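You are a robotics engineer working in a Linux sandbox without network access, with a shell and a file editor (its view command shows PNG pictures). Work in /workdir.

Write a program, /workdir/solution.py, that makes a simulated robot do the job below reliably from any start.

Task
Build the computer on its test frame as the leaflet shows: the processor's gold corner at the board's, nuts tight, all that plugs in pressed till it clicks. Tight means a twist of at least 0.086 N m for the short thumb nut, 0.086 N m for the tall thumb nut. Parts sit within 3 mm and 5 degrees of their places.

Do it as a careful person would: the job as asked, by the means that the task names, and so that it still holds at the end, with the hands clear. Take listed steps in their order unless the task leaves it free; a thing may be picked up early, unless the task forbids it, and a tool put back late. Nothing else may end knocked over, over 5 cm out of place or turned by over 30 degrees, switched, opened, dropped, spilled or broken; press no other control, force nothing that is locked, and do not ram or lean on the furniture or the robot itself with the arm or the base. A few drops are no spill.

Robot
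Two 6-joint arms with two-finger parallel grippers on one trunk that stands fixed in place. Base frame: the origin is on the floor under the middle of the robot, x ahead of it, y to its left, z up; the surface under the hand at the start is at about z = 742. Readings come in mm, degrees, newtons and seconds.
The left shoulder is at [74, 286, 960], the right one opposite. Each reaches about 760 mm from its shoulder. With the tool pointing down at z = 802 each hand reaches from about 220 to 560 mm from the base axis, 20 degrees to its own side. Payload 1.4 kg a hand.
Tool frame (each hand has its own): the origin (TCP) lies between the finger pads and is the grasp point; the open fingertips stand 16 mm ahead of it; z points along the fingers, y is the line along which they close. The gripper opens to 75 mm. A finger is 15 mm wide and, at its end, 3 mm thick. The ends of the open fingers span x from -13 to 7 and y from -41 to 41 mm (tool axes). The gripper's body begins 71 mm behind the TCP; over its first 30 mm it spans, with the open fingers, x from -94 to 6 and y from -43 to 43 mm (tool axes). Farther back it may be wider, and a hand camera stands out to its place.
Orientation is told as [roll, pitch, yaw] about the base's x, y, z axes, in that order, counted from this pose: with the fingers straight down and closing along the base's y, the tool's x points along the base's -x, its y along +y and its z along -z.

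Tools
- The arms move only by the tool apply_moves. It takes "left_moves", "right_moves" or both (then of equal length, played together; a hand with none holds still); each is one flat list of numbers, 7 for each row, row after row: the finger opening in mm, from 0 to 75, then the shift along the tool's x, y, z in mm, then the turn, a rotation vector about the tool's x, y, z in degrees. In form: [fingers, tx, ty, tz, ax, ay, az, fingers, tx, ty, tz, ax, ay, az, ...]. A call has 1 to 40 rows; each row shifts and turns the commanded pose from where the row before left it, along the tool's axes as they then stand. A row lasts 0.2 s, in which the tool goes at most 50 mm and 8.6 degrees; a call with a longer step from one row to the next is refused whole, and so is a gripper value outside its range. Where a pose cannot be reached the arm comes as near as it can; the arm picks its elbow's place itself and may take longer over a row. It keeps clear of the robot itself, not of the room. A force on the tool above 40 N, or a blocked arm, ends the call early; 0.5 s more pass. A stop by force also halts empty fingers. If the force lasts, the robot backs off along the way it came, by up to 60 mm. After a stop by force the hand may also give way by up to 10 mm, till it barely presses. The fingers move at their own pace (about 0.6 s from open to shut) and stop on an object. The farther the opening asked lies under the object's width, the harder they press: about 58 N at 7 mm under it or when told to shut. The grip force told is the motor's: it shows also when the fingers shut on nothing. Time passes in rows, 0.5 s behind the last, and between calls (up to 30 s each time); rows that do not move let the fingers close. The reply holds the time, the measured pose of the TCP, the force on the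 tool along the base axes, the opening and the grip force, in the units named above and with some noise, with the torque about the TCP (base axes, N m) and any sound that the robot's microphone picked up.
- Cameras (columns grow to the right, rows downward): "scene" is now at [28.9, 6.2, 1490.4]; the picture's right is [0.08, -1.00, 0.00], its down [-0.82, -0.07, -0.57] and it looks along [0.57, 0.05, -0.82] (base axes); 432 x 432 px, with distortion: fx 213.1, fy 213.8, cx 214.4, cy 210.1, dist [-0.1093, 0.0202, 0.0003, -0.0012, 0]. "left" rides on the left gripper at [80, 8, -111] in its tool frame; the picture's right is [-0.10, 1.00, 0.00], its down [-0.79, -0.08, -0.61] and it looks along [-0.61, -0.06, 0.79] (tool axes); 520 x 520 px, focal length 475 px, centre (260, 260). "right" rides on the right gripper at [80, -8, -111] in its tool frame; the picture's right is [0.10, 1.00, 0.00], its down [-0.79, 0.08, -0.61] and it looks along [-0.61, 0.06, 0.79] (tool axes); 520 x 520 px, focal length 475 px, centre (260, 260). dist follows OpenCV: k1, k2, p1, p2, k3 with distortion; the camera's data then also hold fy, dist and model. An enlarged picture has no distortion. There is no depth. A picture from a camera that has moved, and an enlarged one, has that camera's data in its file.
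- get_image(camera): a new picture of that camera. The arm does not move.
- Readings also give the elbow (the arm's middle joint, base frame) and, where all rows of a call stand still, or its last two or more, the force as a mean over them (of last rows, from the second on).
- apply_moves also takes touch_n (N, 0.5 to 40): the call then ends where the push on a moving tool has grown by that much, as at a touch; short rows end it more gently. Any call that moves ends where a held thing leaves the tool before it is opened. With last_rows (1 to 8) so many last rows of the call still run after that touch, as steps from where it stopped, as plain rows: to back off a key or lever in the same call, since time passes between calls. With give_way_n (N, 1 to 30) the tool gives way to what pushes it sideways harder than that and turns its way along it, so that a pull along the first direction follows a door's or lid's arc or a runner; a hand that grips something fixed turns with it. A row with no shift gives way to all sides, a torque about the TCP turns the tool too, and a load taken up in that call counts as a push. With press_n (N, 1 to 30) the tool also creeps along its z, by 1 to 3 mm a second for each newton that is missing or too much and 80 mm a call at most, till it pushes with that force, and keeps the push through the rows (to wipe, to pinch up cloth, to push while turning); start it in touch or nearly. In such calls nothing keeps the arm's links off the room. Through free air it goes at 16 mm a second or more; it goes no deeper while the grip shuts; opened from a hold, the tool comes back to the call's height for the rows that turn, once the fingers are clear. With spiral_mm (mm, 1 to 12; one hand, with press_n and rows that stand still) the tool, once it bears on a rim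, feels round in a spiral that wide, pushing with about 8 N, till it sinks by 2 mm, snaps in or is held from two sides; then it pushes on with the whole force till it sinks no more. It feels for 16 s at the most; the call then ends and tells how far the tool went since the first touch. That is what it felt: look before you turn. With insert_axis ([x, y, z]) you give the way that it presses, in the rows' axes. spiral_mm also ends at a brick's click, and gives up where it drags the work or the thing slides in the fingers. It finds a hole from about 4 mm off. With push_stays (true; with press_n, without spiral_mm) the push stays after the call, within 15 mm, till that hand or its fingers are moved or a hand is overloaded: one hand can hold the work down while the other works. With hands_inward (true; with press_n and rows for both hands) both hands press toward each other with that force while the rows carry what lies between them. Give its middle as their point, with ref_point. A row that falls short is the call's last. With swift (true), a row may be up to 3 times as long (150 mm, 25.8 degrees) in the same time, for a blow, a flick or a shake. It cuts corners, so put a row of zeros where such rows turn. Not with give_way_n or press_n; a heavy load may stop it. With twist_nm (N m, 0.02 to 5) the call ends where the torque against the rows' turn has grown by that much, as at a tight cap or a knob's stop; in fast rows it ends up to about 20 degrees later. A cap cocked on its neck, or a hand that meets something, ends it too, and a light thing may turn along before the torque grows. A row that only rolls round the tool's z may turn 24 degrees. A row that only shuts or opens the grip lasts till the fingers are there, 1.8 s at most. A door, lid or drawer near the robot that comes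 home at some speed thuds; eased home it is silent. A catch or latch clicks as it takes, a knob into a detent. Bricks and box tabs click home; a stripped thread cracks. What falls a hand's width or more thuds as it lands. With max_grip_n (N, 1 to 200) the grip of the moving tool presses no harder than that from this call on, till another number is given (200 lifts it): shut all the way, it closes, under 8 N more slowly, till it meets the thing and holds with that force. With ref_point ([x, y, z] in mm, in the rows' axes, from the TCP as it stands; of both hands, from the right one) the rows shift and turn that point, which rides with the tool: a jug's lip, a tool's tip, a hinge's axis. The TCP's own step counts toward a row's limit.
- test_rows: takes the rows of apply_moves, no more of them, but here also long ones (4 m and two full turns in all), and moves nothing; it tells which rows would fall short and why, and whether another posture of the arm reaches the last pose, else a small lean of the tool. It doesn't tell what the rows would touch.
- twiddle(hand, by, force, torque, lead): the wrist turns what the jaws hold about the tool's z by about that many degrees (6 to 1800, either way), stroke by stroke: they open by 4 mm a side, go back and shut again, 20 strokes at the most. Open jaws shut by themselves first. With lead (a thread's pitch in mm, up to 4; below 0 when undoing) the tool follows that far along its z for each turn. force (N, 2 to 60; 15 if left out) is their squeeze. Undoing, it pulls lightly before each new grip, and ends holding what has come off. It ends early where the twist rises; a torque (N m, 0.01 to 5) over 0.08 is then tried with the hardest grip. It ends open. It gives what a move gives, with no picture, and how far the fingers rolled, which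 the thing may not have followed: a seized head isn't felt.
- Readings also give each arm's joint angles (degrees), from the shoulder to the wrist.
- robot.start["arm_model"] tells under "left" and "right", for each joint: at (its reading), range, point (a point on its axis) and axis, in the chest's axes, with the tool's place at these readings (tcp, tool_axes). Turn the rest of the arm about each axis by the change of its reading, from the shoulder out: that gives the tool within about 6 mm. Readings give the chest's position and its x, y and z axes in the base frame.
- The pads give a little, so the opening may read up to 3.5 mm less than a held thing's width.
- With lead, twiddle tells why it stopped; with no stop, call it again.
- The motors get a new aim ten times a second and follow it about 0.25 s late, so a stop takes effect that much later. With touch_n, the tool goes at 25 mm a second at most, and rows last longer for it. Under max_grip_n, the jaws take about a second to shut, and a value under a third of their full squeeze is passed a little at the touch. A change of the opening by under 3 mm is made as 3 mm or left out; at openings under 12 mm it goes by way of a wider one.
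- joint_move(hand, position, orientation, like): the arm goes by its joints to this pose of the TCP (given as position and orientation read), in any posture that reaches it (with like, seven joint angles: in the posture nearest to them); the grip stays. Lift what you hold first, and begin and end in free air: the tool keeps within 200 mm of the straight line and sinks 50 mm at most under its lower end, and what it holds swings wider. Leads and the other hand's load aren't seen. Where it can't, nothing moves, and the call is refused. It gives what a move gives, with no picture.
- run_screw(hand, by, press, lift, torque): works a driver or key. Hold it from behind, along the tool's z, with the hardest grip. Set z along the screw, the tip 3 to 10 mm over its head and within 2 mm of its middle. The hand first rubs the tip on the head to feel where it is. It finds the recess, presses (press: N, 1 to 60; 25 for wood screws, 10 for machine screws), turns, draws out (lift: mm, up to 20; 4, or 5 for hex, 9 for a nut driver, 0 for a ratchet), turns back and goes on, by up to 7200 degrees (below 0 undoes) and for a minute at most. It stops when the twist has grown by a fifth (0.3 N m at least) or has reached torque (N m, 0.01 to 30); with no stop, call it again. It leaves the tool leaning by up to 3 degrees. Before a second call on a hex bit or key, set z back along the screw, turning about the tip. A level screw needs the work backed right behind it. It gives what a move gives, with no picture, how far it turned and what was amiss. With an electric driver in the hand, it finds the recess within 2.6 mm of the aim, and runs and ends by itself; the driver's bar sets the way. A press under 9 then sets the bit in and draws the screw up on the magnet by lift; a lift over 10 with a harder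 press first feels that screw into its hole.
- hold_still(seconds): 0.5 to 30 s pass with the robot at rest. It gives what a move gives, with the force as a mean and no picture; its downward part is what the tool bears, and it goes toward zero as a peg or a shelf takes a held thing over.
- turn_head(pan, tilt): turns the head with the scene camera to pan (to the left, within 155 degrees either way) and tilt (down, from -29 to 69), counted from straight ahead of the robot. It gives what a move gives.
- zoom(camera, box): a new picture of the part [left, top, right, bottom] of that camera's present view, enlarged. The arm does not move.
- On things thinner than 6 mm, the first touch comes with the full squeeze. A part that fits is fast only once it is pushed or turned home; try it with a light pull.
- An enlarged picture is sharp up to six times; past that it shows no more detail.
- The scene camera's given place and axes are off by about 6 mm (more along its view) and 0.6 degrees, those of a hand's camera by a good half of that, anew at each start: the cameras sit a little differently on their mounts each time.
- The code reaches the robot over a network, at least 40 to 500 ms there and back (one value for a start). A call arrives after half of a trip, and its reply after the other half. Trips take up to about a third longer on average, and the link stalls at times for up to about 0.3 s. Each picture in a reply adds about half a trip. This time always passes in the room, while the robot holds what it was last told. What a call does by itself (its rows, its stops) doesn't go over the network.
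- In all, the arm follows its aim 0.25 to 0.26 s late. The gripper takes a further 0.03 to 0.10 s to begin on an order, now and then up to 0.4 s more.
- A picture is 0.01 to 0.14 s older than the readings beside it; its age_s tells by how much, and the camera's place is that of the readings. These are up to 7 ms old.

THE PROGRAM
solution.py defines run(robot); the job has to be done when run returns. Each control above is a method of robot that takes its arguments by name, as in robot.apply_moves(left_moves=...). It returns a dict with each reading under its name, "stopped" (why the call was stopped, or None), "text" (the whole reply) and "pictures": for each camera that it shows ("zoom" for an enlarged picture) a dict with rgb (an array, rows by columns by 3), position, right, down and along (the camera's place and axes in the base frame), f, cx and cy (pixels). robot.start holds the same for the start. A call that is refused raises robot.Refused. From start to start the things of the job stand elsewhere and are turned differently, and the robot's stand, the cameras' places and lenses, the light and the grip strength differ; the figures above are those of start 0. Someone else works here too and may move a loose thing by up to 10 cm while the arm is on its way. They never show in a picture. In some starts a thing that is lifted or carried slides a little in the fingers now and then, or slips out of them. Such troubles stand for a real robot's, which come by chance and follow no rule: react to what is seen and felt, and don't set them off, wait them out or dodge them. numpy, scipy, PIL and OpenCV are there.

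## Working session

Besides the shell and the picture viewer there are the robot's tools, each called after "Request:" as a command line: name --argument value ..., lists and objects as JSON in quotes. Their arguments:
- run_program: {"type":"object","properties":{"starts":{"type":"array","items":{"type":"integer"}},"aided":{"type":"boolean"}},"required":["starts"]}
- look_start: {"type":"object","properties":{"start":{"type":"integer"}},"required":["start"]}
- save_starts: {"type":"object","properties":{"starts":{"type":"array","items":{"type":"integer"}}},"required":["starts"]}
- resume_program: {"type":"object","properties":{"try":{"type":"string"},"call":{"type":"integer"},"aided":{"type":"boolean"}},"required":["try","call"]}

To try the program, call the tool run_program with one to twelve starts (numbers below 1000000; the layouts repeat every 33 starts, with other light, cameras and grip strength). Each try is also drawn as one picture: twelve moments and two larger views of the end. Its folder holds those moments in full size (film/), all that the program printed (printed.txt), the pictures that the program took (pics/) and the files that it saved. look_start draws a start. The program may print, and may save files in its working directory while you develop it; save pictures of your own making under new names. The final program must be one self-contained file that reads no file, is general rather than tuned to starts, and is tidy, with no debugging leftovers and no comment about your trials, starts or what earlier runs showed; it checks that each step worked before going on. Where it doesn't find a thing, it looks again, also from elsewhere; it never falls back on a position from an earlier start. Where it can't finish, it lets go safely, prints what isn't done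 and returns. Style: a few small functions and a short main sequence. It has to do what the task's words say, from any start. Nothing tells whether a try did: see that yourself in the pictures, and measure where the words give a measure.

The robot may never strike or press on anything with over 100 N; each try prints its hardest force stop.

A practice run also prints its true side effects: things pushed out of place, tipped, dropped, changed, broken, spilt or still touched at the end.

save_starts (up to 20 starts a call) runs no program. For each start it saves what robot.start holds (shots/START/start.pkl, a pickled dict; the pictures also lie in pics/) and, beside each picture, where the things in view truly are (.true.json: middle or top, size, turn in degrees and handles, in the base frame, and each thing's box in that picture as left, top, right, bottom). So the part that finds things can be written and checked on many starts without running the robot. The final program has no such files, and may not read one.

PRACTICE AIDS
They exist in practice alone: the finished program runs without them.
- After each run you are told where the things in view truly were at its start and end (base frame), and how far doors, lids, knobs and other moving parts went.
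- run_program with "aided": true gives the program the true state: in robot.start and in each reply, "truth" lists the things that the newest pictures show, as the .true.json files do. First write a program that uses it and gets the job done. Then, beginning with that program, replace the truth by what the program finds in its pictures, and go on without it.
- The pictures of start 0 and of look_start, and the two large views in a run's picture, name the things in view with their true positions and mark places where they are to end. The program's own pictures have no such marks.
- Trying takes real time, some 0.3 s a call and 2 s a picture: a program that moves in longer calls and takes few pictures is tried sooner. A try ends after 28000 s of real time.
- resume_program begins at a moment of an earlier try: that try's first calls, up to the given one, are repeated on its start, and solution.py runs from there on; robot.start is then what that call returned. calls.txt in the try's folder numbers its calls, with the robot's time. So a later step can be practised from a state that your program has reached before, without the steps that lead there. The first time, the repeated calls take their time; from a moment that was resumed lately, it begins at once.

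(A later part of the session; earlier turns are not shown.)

```bash
cd /workdir && cat src/55_search.py src/57_room.py src/60_arm.py src/65_bench.py
```

```text
# ---------------------------------------------------------------- searching for things whose place is not known

def mosaic(pictures, pose):
    """One view made of enlarged pictures of one camera."""
    views = [View(picture, np.eye(4)) for picture in pictures]
    corners = np.concatenate([view.rays([(0, 0), view.size - 1])[:, :2] for view in views]) * views[0].f
    low, high = corners.min(0), corners.max(0)
    grid = np.stack(np.meshgrid(*map(np.arange, low, high)), -1) / views[0].f
    rgb = np.zeros((*grid.shape[:2], 3), np.uint8)
    for view, picture in zip(views, pictures):
        pixels = view.centre + view.f * grid
        rgb[view.shows(pixels, 0)] = read_at(picture['rgb'], pixels)[view.shows(pixels, 0)]
    return View({**pictures[0], 'rgb': rgb, 'cx': -low[0] - PIXEL, 'cy': -low[1] - PIXEL}, pose)


def find_mat(view):
    """The pose of the mat's front left corner."""
    points = np.stack(np.meshgrid(np.arange(100, 800, 2.), np.arange(-800, 800, 2.), TABLE_TOP, indexing='ij'), -1)[:, :, 0]
    red, green, blue = np.moveaxis(read_at(view.rgb, view.project(points)[0]), 2, 0)
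    mask = cv2.morphologyEx(np.uint8((blue > 1.35 * red + 5) & (green > 1.2 * red)), cv2.MORPH_OPEN, np.ones((2, 2)))
    front = np.flatnonzero(mask.sum(1) > 60)[0]
    filled = mask[front:front + MAT_DEPTH // 2].sum(0) > 12
    right = np.convolve(2. * filled - 1 + filled, np.ones(MAT_WIDTH // 2), 'valid').argmax()
    return shift(points[front, 0, 0], points[0, right, 1] + MAT_WIDTH, TABLE_TOP)


def skin(solids):
    """Points on a shape's surface, their normals times their weights, and their colours."""
    random, found = np.random.default_rng(0), []
    for solid in solids:
        hull = ConvexHull(solid.points)
        corners = solid.points[hull.simplices]
        area = np.cumsum(norm(np.cross(corners[:, 1] - corners[:, 0], corners[:, 2] - corners[:, 0]), axis=1) / 2)
        count = int(area[-1] ** .5 * min(2.5, 8 / len(solids) + .3)) + 1
        face = np.searchsorted(area, (np.arange(count) + .5) / count * area[-1])
        points = (random.dirichlet(np.ones(3), count)[..., None] * corners[face]).sum(1)
        found.append(np.c_[points, hull.equations[face, :3], np.tile([area[-1] / count, *solid.colour], (count, 1))])
    found = np.concatenate(found)
    found = found[distance_to(solids, found[:, :3] + .03 * found[:, 3:6]) > 0]
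    colours, which = np.unique(found[:, 7:], axis=0, return_inverse=True)
    weights = found[:, 6] / np.bincount(which, found[:, 6])[which] ** .6
    return found[:, :3], found[:, 3:6] * weights[:, None], colours[which]


class Evidence:
    """Tells how much better than the known scene a shape in some pose explains a view's colours."""

    def __init__(self, view, scene):
        self.view, self.gains = view, {}
        pixels = np.stack(np.meshgrid(*(np.arange(0., n, 2) for n in view.size)), -1)
        self.depth, owner, colour = (v.reshape(*pixels.shape[:2], *v.shape[1:]) for v in cast(view, scene, pixels.reshape(-1, 2)))
        seen = view.rgb[::2, ::2]
        light = (colour.sum(2) > 300) & (colour[..., 2] > 150) & (seen.sum(2) > 0)
        self.seen = seen * np.median(colour[light].sum(1) / seen[light].sum(1)) if light.sum() > 99 else seen
        self.explained = np.where(seen.sum(2) == 0, 1, np.where(owner < 0, .5, colour_match(self.seen, colour)))
        mm, grey = view.f / np.median(self.depth[owner >= 0]), np.log(view.rgb.mean(2) + 25)
        stripes = cv2.GaussianBlur(abs(grey - cv2.GaussianBlur(grey, (0, 0), 1.5 * mm)), (0, 0), 1.5 * mm)[::2, ::2]
        stripes = cv2.morphologyEx(stripes, cv2.MORPH_OPEN, np.ones((int(8 * mm) | 1,) * 2))
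        self.explained /= 1 + light * (stripes / .06) ** 4

    def gain(self, colour):
        if tuple(colour) not in self.gains:
            self.gains[tuple(colour)] = np.float32(colour_match(self.seen, colour * .9) - self.explained)
        return self.gains[tuple(colour)]

    def cells(self, pixels):
        return tuple(np.moveaxis(np.int32(np.clip(pixels[..., ::-1] / 2 + .5, 0, np.array(self.depth.shape) - 1)), -1, 0))

    def suggests(self, solids, points, radius):
        """Whether there is some unexplained colour of the shape round each point."""
        pixels, depth = self.view.project(points)
        gain = np.max([self.gain(solid.colour) for solid in solids], 0).clip(0)
        width = int(radius * self.view.f / max(np.median(depth), 100)) + 1
        return self.view.shows(pixels) & (cv2.blur(gain, (width, width))[self.cells(pixels)] > .1)

    def score(self, surface, pose, places):
        """The gain on the surface, less what is left of its colours just outside, and the weight in sight; for each place."""
        points, normals, colours = apply(pose, surface[0]), surface[1] @ pose[:3, :3].T, surface[2]
        sight = unit(self.view.pose[:3, 3] - places.mean(0) - pose[:3, 3])
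        across = np.linalg.svd(sight[None])[2][1:]
        rim = ConvexHull(points @ across.T).vertices
        outside = points[rim] + 3.5 * unit((points[rim] - points.mean(0)) @ across.T) @ across
        weights = (normals @ sight).clip(0)
        gained, weighed = np.zeros((2, len(places)))
        for colour in np.unique(colours[weights > 0], axis=0):
            chosen = (colours == colour).all(1) & (weights > 0)
            pixels, depth = self.view.project(places[:, None] + points[chosen])
            cells = self.cells(pixels)
            seen = self.view.shows(pixels) & (depth < self.depth[cells] + 4)
            gained += (self.gain(colour)[cells] * seen) @ weights[chosen]
            weighed += (.4 + .6 * seen) @ weights[chosen]
            left = self.gain(colour)[self.cells(self.view.project(places[:, None] + outside)[0])].clip(0).mean(1)
            gained -= left * weights[chosen].sum() * (np.ptp(points, axis=0).max() < 200)
        return np.array([gained, weighed])


def seek(evidence, scene, solids, poses, places, doubt, tries=6):
    """Tries the shape in each pose at each place and fits the likeliest to the edges. Gives (merit, pose), best first."""
    surface, found = skin(solids), []
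    patch = np.unique(places[:, :2] // 150, axis=0, return_inverse=True)[1]
    patches = [places[patch == k] for k in range(patch.max() + 1)]

    def merit(pose, places):
        gained, weighed = sum(e.score(surface, pose, places) for e in evidence)
        return gained / np.maximum(weighed, 1e-6)

    table, places = np.array([np.concatenate([merit(pose, p) for p in patches]) for pose in poses]), np.concatenate(patches)
    for _ in range(tries):
        best, place = np.unravel_index(table.argmax(), table.shape)
        alike = np.array([norm(turn_of(pose @ inv(poses[best]))) < 3 * doubt[5] for pose in poses])
        table[np.ix_(alike, norm(places - places[place], axis=1) < 2.5 * doubt[0])] = -1
        pose, spread, supports = shift(*places[place]) @ poses[best], np.diag(np.square(doubt)), []
        for view in [e.view for e in evidence]:
            pivot = apply(pose, surface[0].mean(0))
            motion, information, support = locate(view, [(solids, pose)], scene, pivot, spread)
            pose, spread = about(pivot, motion) @ pose, inv(information)
            supports += list(support)
        found.append((merit(pose, np.zeros((1, 3)))[0] * sum(supports) / (len(supports) + 5), pose))
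    return sorted(found, key=lambda f: -f[0])


def grid(x0, x1, y0, y1, step, z=0.):
    return np.stack(np.meshgrid(np.arange(x0, x1, step), np.arange(y0, y1, step), z), -1).reshape(-1, 3)


# ---------------------------------------------------------------- room to move

FINGER_DOTS = [dots(FINGER[:1] + block(-7, 7, 0, 3, 12, TIP, SHADE), 4), dots(FINGER[1:2], 10), dots(FINGER[2:], 20)]
PALM_DOTS, BODY_DOTS = dots(PALM, 12), dots(PALM + WRIST, 22)


def hand_dots(gap):
    """Points on the gripper in three groups, from the fingertips back."""
    tips, middle, roots = (np.r_[p + gap / 2 * Y, p * [1, -1, 1] - gap / 2 * Y] for p in FINGER_DOTS)
    return tips, middle, np.r_[roots, BODY_DOTS]


def apart(first, second):
    """For pairs of tool poses, each given with its arm's shoulder, about how near the middles of the two arms come."""
    spines = []
    for shoulder, poses in (first, second):
        points = [poses[..., :3, 3] - 44 * poses[..., :3, 0] - back * poses[..., :3, 2] for back in (100, 135, 170, 240)]
        elbow = .6 * shoulder + .4 * points[2] + 190 * Z
        spines.append(np.stack(points + [points[3] + part * (elbow - points[3]) for part in (.25, .5, .75, 1)], -2))
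    return norm(spines[0][..., None, :] - spines[1][..., None, :, :], axis=-1).min((-1, -2))


class Heights:
    """The height of everything on the table, as a map; whatever clears it can also be lifted straight up."""

    CORNER, CELL, SHAPE = np.array([0, -800]), 1.25, (680, 1280)

    def __init__(self, bodies):
        self.maps = {0: np.full(self.SHAPE, TABLE_TOP - 30, np.float32)}
        for points in sorted((apply(pose, s.points) for solids, pose in bodies for s in solids), key=lambda p: p[:, 2].max()):
            corners = cv2.convexHull(np.int32((points[:, :2] - self.CORNER)[:, ::-1] / self.CELL * 16))
            cv2.fillConvexPoly(self.maps[0], corners, float(points[:, 2].max()), shift=4)

    def at(self, points, margin=0):
        """The greatest height within the margin of each point; with a margin below 0, the least."""
        if margin not in self.maps:
            disc = cv2.getStructuringElement(cv2.MORPH_ELLIPSE, (2 * round(abs(margin) / self.CELL) + 1,) * 2)
            self.maps[margin] = (cv2.dilate if margin > 0 else cv2.erode)(self.maps[0], disc)
        cells = np.clip((points[..., :2] - self.CORNER) / self.CELL + .5, 0, np.array(self.SHAPE) - 1).astype(int)
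        return self.maps[margin][cells[..., 0], cells[..., 1]]

    def headroom(self, poses, points, margin):
        """For each pose, how far the points, taken that much wider, are above everything."""
        moved = np.float32(points) @ np.float32(poses[:, :3, :3]).transpose(0, 2, 1) + np.float32(poses[:, None, :3, 3])
        return (moved[..., 2] - self.at(moved, margin)).min(1)

    def squeeze(self, poses, gap):
        """For each pose, a cost for how little room the gripper has there; infinite where it would touch."""
        cost = np.zeros(len(poses))
        for points, margins, least in zip(hand_dots(gap), ((1.3, 4), (4, 9), (9, 18)), (.4, 2, 4)):
            free = np.flatnonzero(np.isfinite(cost))
            room = self.headroom(poses[free], points, margins[0])
            cost[free] += np.where(room < least, np.inf, least / np.maximum(room, least))
            free = free[room >= least]
            cost[free] += .7 * (self.headroom(poses[free], points, margins[1]) < 0)
        return cost


# ---------------------------------------------------------------- moving the arms

class Trouble(Exception):
    """A step did not go as planned."""


class Arm(Hand):
    """A hand that can be moved. Its aim, the commanded joints, has to lead the joints by a bias and by their drag."""

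    def __init__(self, bench, side):
        super().__init__(bench.world, side)
        self.bench, self.load, self.opening, self.checks, self.adrift = bench, None, 75., 0, False
        self.read(bench.robot.start)
        self.aim, self.bias, self.drag, self.vague = self.joints, np.zeros(6), np.zeros(6), 9.

    def read(self, reply):
        reading = shift(*reply[self.side + '_position'])
        reading[:3, :3] = Rotation.from_euler('xyz', reply[self.side + '_orientation'], degrees=True).as_matrix() * [-1, 1, -1]
        self.take(reading)
        self.gap, self.force = reply[self.side + '_finger_gap'], np.array(reply[self.side + '_contact_force'])

    def steps(self, aims):
        """The aims with enough between them that each is one row from the one before."""
        found, last = [], self.aim
        for aim in np.clip(aims, RANGES[:, 0] + 1, RANGES[:, 1] - 1):
            step = jacobian(self.side, last) @ (aim - last)
            count = int(max(norm(step[:3]) / 40, norm(step[3:]) / 7.5, abs(aim - last).max() / 12)) + 1
            found += list(np.linspace(last, aim, count + 1)[1:])
            last = aim
        return found

    def rows(self, aims):
        poses = [chain(self.side, aim)[0] for aim in [self.aim, *aims]]
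        steps = [inv(a) @ b for a, b in zip(poses, poses[1:])]
        return [round(float(v), 4) for step in steps for v in (self.opening, *step[:3, 3], *turn_of(step))]

    def follow(self, aims, **options):
        return self.bench.play({self: self.steps(aims)}, **options)

    def grip(self, opening, **options):
        self.opening = opening
        return self.follow([self.aim], **options)

    def line(self, *poses):
        """The joints along the straight ways from pose to pose."""
        found = [self.pose()]
        for pose in poses:
            start, step = found[-1], step_to(found[-1], pose)
            count = int(max(norm(step[:3]) / 15, norm(step[3:]) / 5)) + 1
            found += [about(start[:3, 3], step * (k + 1) / count) @ start for k in range(count)]
        return self.joints_at(np.array(found[1:]))

    def led(self, way):
        """The aims that bring the joints along a way."""
        aims = []
        for last, joints in zip([self.joints, *way], way):
            self.drag = np.where(abs(joints - last) > .03, DRAG * np.sign(joints - last), self.drag)
            aims.append(joints + self.bias + self.drag)
        return aims

    def move(self, way, free=True):
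        """Leads the joints along a way and, if it ends in free air, learns the bias from where they stop."""
        start, reply = self.place(), self.follow(self.led(way))
        self.vague += .05 + (norm(self.place() - start) / 70) ** 2
        if free:
            self.vague /= self.vague + 1
            self.bias += self.vague * (np.clip(self.aim - self.drag - self.joints, -9, 9) - self.bias)
        return reply

    def glide(self, *poses, free=True):
        self.move(self.line(*poses), free)

    def land(self, poses, force, point):
        """Glides through the poses and at the last presses straight down with a force, at a point."""
        aims = self.led(self.line(*poses))
        return self.follow(aims + [aims[-1] + self.lead(-share * force * Z, point) for share in (0, .5, 1)])

    def reach(self, pose, within, free=True):
        """Glides to a pose, again if the fingertips are not within so many mm of their place."""
        for _ in range(3):
            if norm(apply(pose, TIP * Z) - apply(self.pose(), TIP * Z)) > within:
                self.glide(pose, free=free)

    def lift(self, height):
        """Goes straight up, also with a new load, and there sets the robot's commanded pose anew if it may be off."""
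        goal = shift(z=height) @ self.pose()
        for _ in range(4):
            self.vague += 9
            self.glide(goal)
            if self.place()[2] > goal[2, 3] - 8:
                break
        else:
            raise Trouble(f'the {self.side} hand is caught')
        if self.adrift:
            pose = chain(self.side, self.aim)[0]
            angles = Rotation.from_matrix(pose[:3, :3] * [-1, 1, -1]).as_euler('xyz', degrees=True)
            self.bench.call('joint_move', hand=self.side, position=pose[:3, 3].tolist(), orientation=angles.tolist(),
                            like=np.insert(self.aim, 2, 0).tolist())
            self.bias, self.adrift = self.aim - self.drag - self.joints, False

    def push(self, pose, force, point):
        """Pushes with a force at a point, as if the hand were to stay in this pose."""
        return self.follow(np.linspace(self.aim, self.joints_at(pose) + self.bias + self.lead(force, point), 5)[1:])

    def route(self, pose):
        """The joints on a way up, over everything and down to a pose."""
        goal, heights = self.joints_at(pose), self.bench.heights(self.load, *self.bench.arms)
        points = np.concatenate(hand_dots(self.opening if not self.load else self.gap)
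                                + ((apply(self.load.local, self.load.kind.dots),) if self.load else ()))
        poses = np.array([self.pose_at(q) for q in np.linspace(self.joints, goal, int(abs(goal - self.joints).max() / 3) + 3)])
        height = poses[:, 2, 3] + np.maximum(20 - heights.headroom(poses, points, 18), 0)
        poses[:, 2, 3] = np.minimum(np.maximum.accumulate(height), np.maximum.accumulate(height[::-1])[::-1])
        over = self.joints_at(poses)
        over = np.r_[over[:1], over[:-1:2], over[-1:], over[-1:]]
        down = [shift(z=z) @ pose for z in np.arange(0, max(poses[-1, 2, 3] - pose[2, 3], 1), 25)[::-1]]
        return np.clip(np.r_[self.line(poses[0]), over, self.joints_at(np.array(down))], RANGES[:, 0], RANGES[:, 1])

    def travel(self, pose):
        self.vague += 2
        self.move(self.route(pose))
        if self.load:
            self.load.loosen((.5, .1, .5, .3, 1, .3), self.pose(), self.place())

    def park(self):
        pose = shift(150, 520 * SIDE[self.side], 1000) @ turn(z=40 * SIDE[self.side]) @ OVER
        if norm(pose[:3, 3] - self.place()) > 40:
            self.travel(pose)

    def lead(self, force, point):
        """How far the aim has to lead the joints for the hand to push with a force at a point."""
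        return np.degrees(np.degrees(jacobian(self.side, self.joints, point)[:3]).T @ force / 1000 / STIFFNESS)


# ---------------------------------------------------------------- the bench: the robot and all that it knows

class Part(Thing):
    """One part of the computer. It has no shape in the world while it is not known where it is."""

    def __init__(self, world, kind):
        super().__init__(world, kind.name, None)
        self.kind, self.stray, self.fitted = kind, True, False

    def put(self, parent, local, doubt, stray=False):
        self.settle(parent, local, doubt)
        self.solids, self.stray = self.kind.solids, stray

    def unsettle(self):
        super().unsettle()
        if not isinstance(self.parent, Hand) and self.kind is not BOARD:
            self.loosen((2, 2, 1.5, 4, 4, 4))

    def middle(self):
        return apply(self.pose(), self.kind.middle)

    def level(self):
        """Turns a round part that lies about its own axis, so that its y is level."""
        up = self.pose()[2, :3]
        if len(self.kind.turns) > 4 and abs(up[2]) < .9:
            self.local = self.local @ turn(z=np.degrees(np.arctan2(up[1], up[0])))


class Bench:
    def __init__(self, robot):
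        self.robot, self.world = robot, World()
        self.arms = [Arm(self, side) for side in SIDE]
        self.head, self.table, self.frame, *self.trays = (
            Thing(self.world, name, None) for name in ('head', 'table', 'frame', 'left tray', 'right tray'))
        Thing(self.world, 'chest', CHEST)
        self.parts = [Part(self.world, kind) for kind in [kind for kind, _ in LEFT_HOMES + RIGHT_HOMES] + STRAYS]
        self.board = self.parts[0]
        self.lenses = {name: {**picture, 'size': len(picture['rgb'])} for name, picture in robot.start['pictures'].items()}

    def call(self, name, **arguments):
        reply = getattr(self.robot, name)(**arguments)
        for arm in self.arms if 'left_position' in reply else ():
            arm.read(reply)
        return reply

    def play(self, aims, expected=None, **options):
        """Leads one arm or both through their aims. Where the robot stops early or falls short, this raises Trouble, unless that is expected."""
        count = max(map(len, aims.values()))
        aims = {arm: list(way) + [way[-1]] * (count - len(way)) for arm, way in aims.items()}
        for first in range(0, count, 40):
            rows = {arm.side + '_moves': arm.rows(way[first:first + 40]) for arm, way in aims.items()}
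            reply = self.call('apply_moves', **rows, **options)
            failed = reply['stopped'] or 'out of reach' in reply['text']
            for arm, way in aims.items():
                arm.aim = arm.joints if failed else way[first:first + 40][-1]
                arm.adrift |= bool(failed) and 'now the measured one' not in reply['text']
            if failed and expected and expected in reply['text']:
                break
            if failed:
                raise Trouble(reply['stopped'] or 'a pose was out of reach')
        return reply

    def heights(self, *without):
        return Heights(self.world.bodies(without))

    def picture(self, arm=None, points=None):
        """A view of a hand's camera (the head's if none), enlarged round these points if there are any."""
        name, camera = (arm.side, arm.camera) if arm else ('scene', self.head)
        if points is None:
            view = View(self.call('get_image', camera=name)['pictures'][name])
        else:
            view = View(self.call('zoom', camera=name, box=self.box_round(name, camera, points))['pictures']['zoom'])
        if arm:
            arm.take(view.told @ inv(MOUNT[name]))
        view.pose = camera.pose()
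        return view

    def pixels_of(self, name, camera, points):
        lens, local = self.lenses[name], apply(inv(camera.pose()), points)
        flat, (k1, k2, *_) = local[:, :2] / np.maximum(local[:, 2:], 1), lens.get('dist', (0, 0))
        square = (flat ** 2).sum(1, keepdims=True)
        return [lens['cx'], lens['cy']] + lens['f'] * flat * (1 + k1 * square + k2 * square ** 2), lens['size']

    def box_round(self, name, camera, points):
        pixels, size = self.pixels_of(name, camera, points)
        pixels = pixels.clip(0, size)
        least = size / 2 * max(self.lenses[name]['f'] / norm(points.mean(0) - camera.place()) / 6.5, .18)
        half = min(max(np.ptp(pixels, axis=0).max() / 2 + size / 25, least), size / 2)
        centre = np.clip((pixels.min(0) + pixels.max(0)) / 2, half, size - half)
        return [float(v) for v in np.r_[centre - half, centre + half]]

    def landmarks(self):
        return [thing for thing in (self.board, self.frame, *self.trays) if thing.solids and not isinstance(thing.parent, Arm)]

    def orient(self, view, camera, least=150):
        """Learns from the large things in a view where its camera is, and where they are."""
        hands = [body for arm in self.arms for body in arm.bodies()]
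        for thing in self.landmarks():
            if len(outline(view, thing.bodies(), hands)[0]) > least:
                self.world.observe(view, camera, thing)

    def look(self, arm):
        view = self.picture(arm)
        self.orient(view, arm.camera)
        if not arm.load and arm.gap > 14 and arm.checks < 6:
            arm.checks += bool(self.world.observe(view, arm.camera, arm, bodies=arm.bodies()[:2]))
        return view

    def examine(self, arm, part, around=()):
        """Fits a part to an enlarged picture of it and of the points around it. Tells whether it is there."""
        view = self.picture(arm, np.r_[apply(part.pose(), part.kind.points), np.reshape(around, (-1, 3))])
        camera = arm.camera if arm else self.head
        if len(around):
            self.orient(view, camera, 60)
        return bool(self.world.observe(view, camera, part))

    def overview(self):
        """A sharp view of the whole table from the head."""
        (low, high), pictures = np.sort(self.pixels_of('scene', self.head, grid(165, 790, -580, 600, 20, TABLE_TOP))[0], 0)[[0, -1]], []
        size = self.lenses['scene']['size']
        side = max(size / 6, (high[1] - low[1]) / 2 + 4)
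        for left in np.linspace(low[0], high[0] - side, int((high[0] - low[0]) / (side - 8)) + 1).clip(0, size - side):
            for top in (low[1], high[1] - side):
                box = [float(v) for v in (left, top, left + side, top + side)]
                pictures.append(self.call('zoom', camera='scene', box=box)['pictures']['zoom'])
        return mosaic(pictures, self.head.pose())
```

```bash
cd /workdir && cat src/70_find.py src/75_plan.py
```

```text
# ---------------------------------------------------------------- finding the things

def survey(bench):
    """With the arms aside, finds the mat, the trays with what stands on them, the frame and the stray parts."""
    bench.call('turn_head', pan=0, tilt=60)
    bench.head.settle(None, bench.picture().told, (5, 5, 8, .6, .6, .6))
    for arm in bench.arms:
        arm.park()
    view = bench.overview()
    bench.table.solids, bench.table.local = TABLE, find_mat(view)
    x, y = bench.table.place()[:2]
    for thing, solids, homes, turns, places in (
            (bench.trays[0], LEFT_TRAY, LEFT_HOMES, range(-110, -69, 5), grid(x + 150, x + 450, y - 260, y - 20, 8, 748)),
            (bench.trays[1], RIGHT_TRAY, RIGHT_HOMES, range(-110, -69, 3), grid(x + 100, x + 360, y - 740, y - 480, 6, 748)),
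            (bench.frame, FRAME, [], range(0, 360, 5), grid(x + 80, x + 400, y - 580, y - 240, 10, 749))):
        scene, whole = bench.world.bodies(), solids + sum((placed(home, kind.solids) for kind, home in homes), [])
        merit, pose = seek([Evidence(view, scene)], scene, whole, [turn(z=a) for a in turns], places, (6, 6, 4, .5, .5, 2.5), 3)[0]
        if merit < .06:
            raise Trouble(f'the {thing.name} is not in sight')
        thing.solids = solids
        thing.settle(None, shift(*view.on_level(view.project(pose[:3, 3])[0], places[0, 2])) @ turn(z=yaw_of(pose)), (4, 4, .3, .05, .05, 1))
        bench.world.observe(view, bench.head, thing, .2, [(whole, thing.pose())])
        for kind, home in homes:
            part = next(part for part in bench.parts if part.kind is kind and not part.solids)
            part.put(thing, home, (1, 1, .3, .1, .1, .5) if kind in (BOARD, PROCESSOR) else (.7, 1, .4, .7, 2.5, 1))
    bench.orient(view, bench.head)
    bench.table.local = find_mat(view)
    for part in bench.parts:
        if not part.solids:
            spot(bench, part, [view])


def spot(bench, part, views, near=None, within=0):
    """Searches the views for a part that lies or stands on the mat, or near a point. Tells whether it is found."""
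    kind, part.solids, (x, y, _) = part.kind, None, bench.table.place()
    scene, size = bench.world.bodies(), norm(np.ptp(kind.points, axis=0))
    places = grid(x, x + MAT_DEPTH, y - MAT_WIDTH, y + 18, max(size / 18, 3))
    places = places if near is None else places[norm((places - near)[:, :2], axis=1) < within]
    places[:, 2] = Heights([body for thing in bench.landmarks() for body in thing.bodies()]).at(places, -9).clip(TABLE_TOP)
    evidence = [Evidence(view, scene) for view in views]
    places = places[np.any([e.suggests(kind.solids, places + min(size / 4, 25) * Z, size / 4) for e in evidence], 0)]
    if not len(places):
        return False
    poses = [turn(z=a) @ rest for rest in kind.rests
             for a in np.arange(0, 360 / len(kind.turns) if abs(rest[2, 2]) > .9 else 360, min(20, 700 / size))]
    found = seek(evidence, scene, kind.solids, poses, places, (*[max(size / 35, 2.5)] * 2, 2, *[max(200 / size, 4 * (size < 150))] * 2, min(15, 500 / size)))
    merit, pose = found[0]
    if merit > .08:
        part.put(None, pose, (1.5, 1.5, 1.5, 3, 3, 3), stray=True)
    return merit > .08


# ---------------------------------------------------------------- choosing how to hold and carry a part

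PAD = grid(-4.5, 5, -9, TIP - 1, 1.5)[:, [0, 2, 1]]
Hold = collections.namedtuple('Hold', 'arm tool width')  # the tool's pose is in the part's axes
Way = collections.namedtuple('Way', 'cost holds goal meeting', defaults=(None, None, None))


def opening_for(width):
    return float(np.clip(width + 11, 15, 75))


@functools.cache
def holds(kind):
    """The ways to hold a kind of part: the tool's poses in the part's axes, the widths there and how poor each hold is."""
    found, ups = [], np.concatenate([(rest @ kind.turns)[:, 2, :3] for rest in [UP, *kind.rests]])
    for point, axis, width in kind.pinches:
        fingers = np.concatenate(hand_dots(width + 1.5)[:2] + (PALM_DOTS,))
        for angle, way, bite in itertools.product(range(0, 360, 5), (1, -1), (0, 2, 4, 7, 11)):
            along = apply(turn(*axis * angle), np.roll(axis, 1))
            if (ups @ along).min() > -.5:
                continue
            pose = shift(*(point - (TIP - bite) * along))
            pose[:3, :3] = np.c_[np.cross(way * axis, along), way * axis, along]
            touch = apply(pose, PAD)[np.all([kind.within(apply(pose, PAD + s * (width / 2 - .8) * Y)) for s in (1, -1)], 0)]
            if len(touch) > 3 and not kind.within(apply(pose, fingers)).any():
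                found.append((pose, width, 10 / len(touch) + bite / 40 + norm((touch.mean(0) - kind.middle)[:2]) / 40))
    return tuple(map(np.array, zip(*found)))


def reach_cost(arm, poses, heights, gaps):
    """The cost of having the tool at each of these poses, and of lifting it from there."""
    cost = 3 * (1 + poses[:, 2, 2]) + np.maximum(*(strain(arm.joints_at(shift(z=z) @ poses)) for z in (0, 50)))
    for gap in gaps:
        cost[cost < 6] += heights.squeeze(poses[cost < 6], gap) / len(gaps)
    return np.where(cost < 6, cost, np.inf)


def options(arm, kind, pose, heights):
    """For each hold, the cost of having the part in this pose with it, and the turn of the part that suits it best."""
    tools, widths, _ = holds(kind)
    poses = pose @ kind.turns[:, None] @ tools
    cost = np.full(poses.shape[:2], np.inf)
    for width in np.unique(widths):
        chosen = (poses[..., 2, 2] < -.5) & (abs(poses[..., 2, 1]) < .13) & (widths == width)
        cost[chosen] = reach_cost(arm, poses[chosen], heights, (opening_for(width), width))
    return cost.min(0), kind.turns[cost.argmin(0)]


def clearance(first, first_gap, second, second_gap, every=1):
    """For pairs of tool poses, how far the two grippers are from each other; less for their bodies than for their tips."""
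    room = np.inf
    for step, gap, other_gap in ((inv(first) @ second, second_gap, first_gap), (inv(second) @ first, first_gap, second_gap)):
        for points, spare in zip(hand_dots(gap), (0, 3, 10)):
            moved = np.float32(points[::every]) @ np.float32(step[:, :3, :3]).transpose(0, 2, 1) + np.float32(step[:, None, :3, 3])
            moved[..., 1] = abs(moved[..., 1])
            room = np.minimum(room, np.minimum(distance_to(PALM + WRIST, moved), distance_to(FINGER, moved - other_gap / 2 * Y)).min(1) - spare)
    return room


def meeting_for(giver, taker, kind, heights):
    """The cost and the part's pose for passing it from one hold to the other."""
    poses = np.tile(np.eye(4), (4000, 1, 1))
    poses[:, :3, :3] = Rotation.random(len(poses), 0).as_matrix()
    poses[:, :3, 3] = np.random.default_rng(0).uniform((340, -60, 880), (440, 60, 950), (len(poses), 3)) - poses[:, :3, :3] @ kind.middle
    cost = (1 - poses[:, 2, 2]) * norm(kind.middle) / 40
    for hold in (giver, taker):
        tools = poses @ hold.tool
        inward = -tools[:, 1, 2] * SIDE[hold.arm.side]
        cost += np.where(inward > .3, 1 - inward + tools[:, 2, 2].clip(0) * 2, np.inf)
        for back in (0, 100):
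            cost += strain(hold.arm.joints_at(tools @ shift(z=-back))) / 2
            free = np.flatnonzero(cost < 6)
            cost[free[heights.headroom(tools[free] @ shift(z=-back), BODY_DOTS, 18) < 25]] = np.inf
    cost += np.where(apart(*((hold.arm.shoulder, poses @ hold.tool) for hold in (giver, taker))) > 140, 0, np.inf)
    return (cost.min(), poses[cost.argmin()]) if cost.min() < 6 else (np.inf, None)


class Planner:
    """Finds the best way to bring one part to a pose: in one hand, from hand to hand, or by setting it down on the way."""

    def __init__(self, bench, part):
        self.bench, self.part, self.kind, self.heights, self.known = bench, part, part.kind, bench.heights(part, *bench.arms), {}

    def options(self, arm, pose):
        key = arm, pose.tobytes()
            cost, turns = options(arm, self.kind, pose, self.heights)
            self.known[key] = cost + holds(self.kind)[2] / 2, turns

    def direct(self, start, goal):
        (tools, widths, _), ways = holds(self.kind), []
        for arm in self.bench.arms:
            (first, taken), (second, left) = self.options(arm, start), self.options(arm, goal)
            k = (first + second).argmin()
            ways.append(Way(first[k] + second[k], [Hold(arm, taken[k] @ tools[k], widths[k])], goal @ left[k] @ inv(taken[k])))
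        return min(ways, key=lambda way: way.cost)

    def passed(self, start, goal, giver, taker):
        (tools, widths, poor), random = holds(self.kind), np.random.default_rng(0)
        (first, taken), (second, left) = self.options(giver, start), self.options(taker, goal)
        if not np.isfinite(first.min() + second.min()):
            return Way(np.inf)
        a, b = (random.choice(len(tools), 2500, p=np.exp(-1.5 * c) / np.exp(-1.5 * c).sum()) for c in (first, second))
        turns = self.kind.turns[random.integers(len(self.kind.turns), size=len(a))]
        mine, yours = taken[a] @ tools[a], turns @ tools[b]
        cost = np.where((mine[:, :3, 2] * yours[:, :3, 2]).sum(1) < .6, 2 + first[a] + second[b] + (poor[a] + poor[b]) / 2, np.inf)
        for every, spare in ((9, (0, 0)), (1, (0, 11)), (1, (11, 0))):
            best = np.argsort(cost)[:2500 if every > 1 else 100]
            best, before, cost = best[np.isfinite(cost[best])], cost, np.full(len(a), np.inf)
            for gaps in set(zip(widths[a[best]], widths[b[best]])):
                k = best[(widths[a[best]] == gaps[0]) & (widths[b[best]] == gaps[1])]
                room = clearance(mine[k], gaps[0] + spare[0], yours[k], gaps[1] + spare[1], every)
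                cost[k] = before[k] + np.where(room > 2, 2 / room.clip(2), np.inf)
        ways = [Way(np.inf)]
        for k in np.argsort(cost)[:min(6, np.isfinite(cost).sum())]:
            pair = Hold(giver, mine[k], widths[a[k]]), Hold(taker, yours[k], widths[b[k]])
            more, meeting = meeting_for(*pair, self.kind, self.heights)
            ways.append(Way(cost[k] + more / 2, pair, goal @ left[b[k]] @ inv(turns[k]), meeting))
        return min(ways, key=lambda way: way.cost)

    def leg(self, start, goal, bound=np.inf):
        way = self.direct(start, goal)
        for giver, taker in itertools.permutations(self.bench.arms):
            if self.options(giver, start)[0].min() + self.options(taker, goal)[0].min() + 4 < min(way.cost, bound):
                way = min(way, self.passed(start, goal, giver, taker), key=lambda way: way.cost)
        return way

    def rests(self, kept_free=()):
        """Poses on the mat or a tray in which the part could be set down, with room round it."""
        kind, (x, y, _) = self.kind, self.bench.table.place()
        heights = Heights(self.bench.world.bodies([self.part, *self.bench.arms]) + [
            (block(-160, 160, -116, 116, 0, 9, BLACK), pose) for pose in (self.bench.frame.pose(), *kept_free)])
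        places = grid(max(x + 35, 230), x + MAT_DEPTH, y - MAT_WIDTH + 35, y, 8)
        places[:, 2] = heights.at(places)
        places = places[(places[:, 2] - heights.at(places, -min(np.ptp(kind.points[:, :2]) / 2 + 8, 24)) < 1) & (places[:, 2] < TABLE_TOP + 9)]
        far = np.sort([norm((places - arm.shoulder)[:, :2], axis=1) for arm in self.bench.arms], 0)
        for rest in kind.rests:
            for angle in np.arange(0, 360 / len(kind.turns) if abs(rest[2, 2]) > .9 else 360, 45):
                points = apply(turn(z=angle) @ rest, kind.dots) * [1, 1, 0]
                points = points[np.unique(points // 10, axis=0, return_index=True)[1]]
                cost = (far[0] - 420).clip(0) / 60 + (far[1] - 520).clip(0) / 200 + (300 - places[:, 0]).clip(0) / 60
                for margin, over, price in ((10, 1, np.inf), (18, 8, 1), (35, 15, 1), (60, 30, 1)):
                    cost += np.where(heights.at(places[:, None] + points, margin).max(1) > places[:, 2] + over, price, 0)
                for _ in range(4):
                    if np.isfinite(cost).any():
                        place = places[cost.argmin()]
                        cost[norm(places - place, axis=1) < 80] = np.inf
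                        yield shift(*place) @ turn(z=angle) @ rest

    def first_leg(self, goal):
        """The way to the goal or, if that is better, to a resting place from which the goal is easily reached."""
        start = self.part.pose()
        best = self.leg(start, goal)
        if best.cost > 9:
            for rest in sorted(self.rests(), key=lambda rest: self.direct(start, rest).cost + min(
                    self.options(arm, goal)[0].min() + self.options(other, rest)[0].min() for arm, other in itertools.product(self.bench.arms, repeat=2))):
                first = self.leg(start, rest, best.cost - 4)
                cost = first.cost + 2 + (self.leg(rest, goal, best.cost - first.cost - 2).cost if first.cost + 4 < best.cost else np.inf)
                best = first._replace(cost=cost) if cost < best.cost else best
        if not np.isfinite(best.cost):
            raise Trouble(f'no way is free to take the {self.part.name} to its seat')
        return best


def swept(bench, part, moves):
    """Whether the frame would touch a part if it were drawn by each of these moves."""
    points = apply(part.pose(), part.kind.dots[::5]) - moves[:, None, None] * np.linspace(.1, 1, 7)[:, None, None]
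    return (abs(apply(inv(bench.frame.pose()), points)[..., :2]) < (162, 118)).all(-1).any((1, 2))


def best_move(bench):
    """How to draw the frame, past the trays, so that the hands reach its seats best."""
    frame, (front, _, _) = bench.frame.pose(), bench.table.place()
    seats = np.array([apply(frame @ BOARD_SEAT if on_board else frame, seat[:3, 3]) for _, on_board, seat in STEPS])
    weights = np.array([3 if kind in (SHORT_NUT, TALL_NUT) else 1 for kind, _, _ in STEPS])
    trays = Heights([body for tray in bench.trays for body in tray.bodies()])
    moves = np.r_[[0 * Z], grid(-260, 1, -120, 121, 6)]
    way = apply(frame, dots(FRAME[:1], 10)) + moves[:, None, None] * np.linspace(.2, 1, 5)[:, None, None]
    blocked = ((trays.at(way, 5) > TABLE_TOP).sum((1, 2)) + 9 * (way[:, -1, :, 0].min(1) < front + 3)
               + 1.5 * sum(swept(bench, part, moves) for part in bench.parts if part.solids and not part.parent))
    moved = seats + moves[:, None]
    far = np.min([norm((moved - arm.shoulder)[..., :2], axis=2) for arm in bench.arms], 0)
    cost = (((far - 440).clip(0) ** 2 + 3 * (275 - moved[..., 0]).clip(0) ** 2) @ weights / 2000
            + norm(moves, axis=1) / 200 + moves.any(1) * (3 + 5 * blocked))
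    return moves[cost.argmin()]


def handles(bench, move):
    """A hold on the frame for each hand, on either side of the line along which it is to move."""
    (tools, widths, _), frame, costs = holds(TEST_FRAME), bench.frame.pose(), []
    heights = Heights(bench.world.bodies([bench.frame, *bench.arms]) + [(FRAME[:1], pose) for pose in (frame, shift(*move) @ frame)])
    for arm in bench.arms:
        aside = apply(frame, tools[:, :3, 3] + TIP * tools[:, :3, 2]) - frame[:3, 3]
        aside = aside @ unit(np.cross(move, Z)) * SIDE[arm.side]
        cost = sum(options(arm, TEST_FRAME, shift(*part * move) @ frame, heights)[0] for part in (0, 1)) + 100 / aside.clip(1)
        depth = tools[:, 2, 3] + TIP * tools[:, 2, 2]
        costs.append(cost + abs(depth - np.where(widths > 12, 12, 7)) / 4)
    a, b = (np.ravel(k) for k in np.meshgrid(*(np.argsort(cost)[:60] for cost in costs)))
    cost = costs[0][a] + costs[1][b] + np.where(clearance(tools[a], 26, tools[b], 26, 5) > 12, 0, np.inf)
    cost += (190 - apart(*((arm.shoulder, shift(*move) @ frame @ tools[k]) for arm, k in zip(bench.arms, (a, b))))).clip(0) / 8
    if not np.isfinite(cost.min()):
        raise Trouble('the hands cannot take hold of the frame')
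    return [Hold(arm, tools[k[cost.argmin()]], widths[k[cost.argmin()]]) for arm, k in zip(bench.arms, (a, b))]
```

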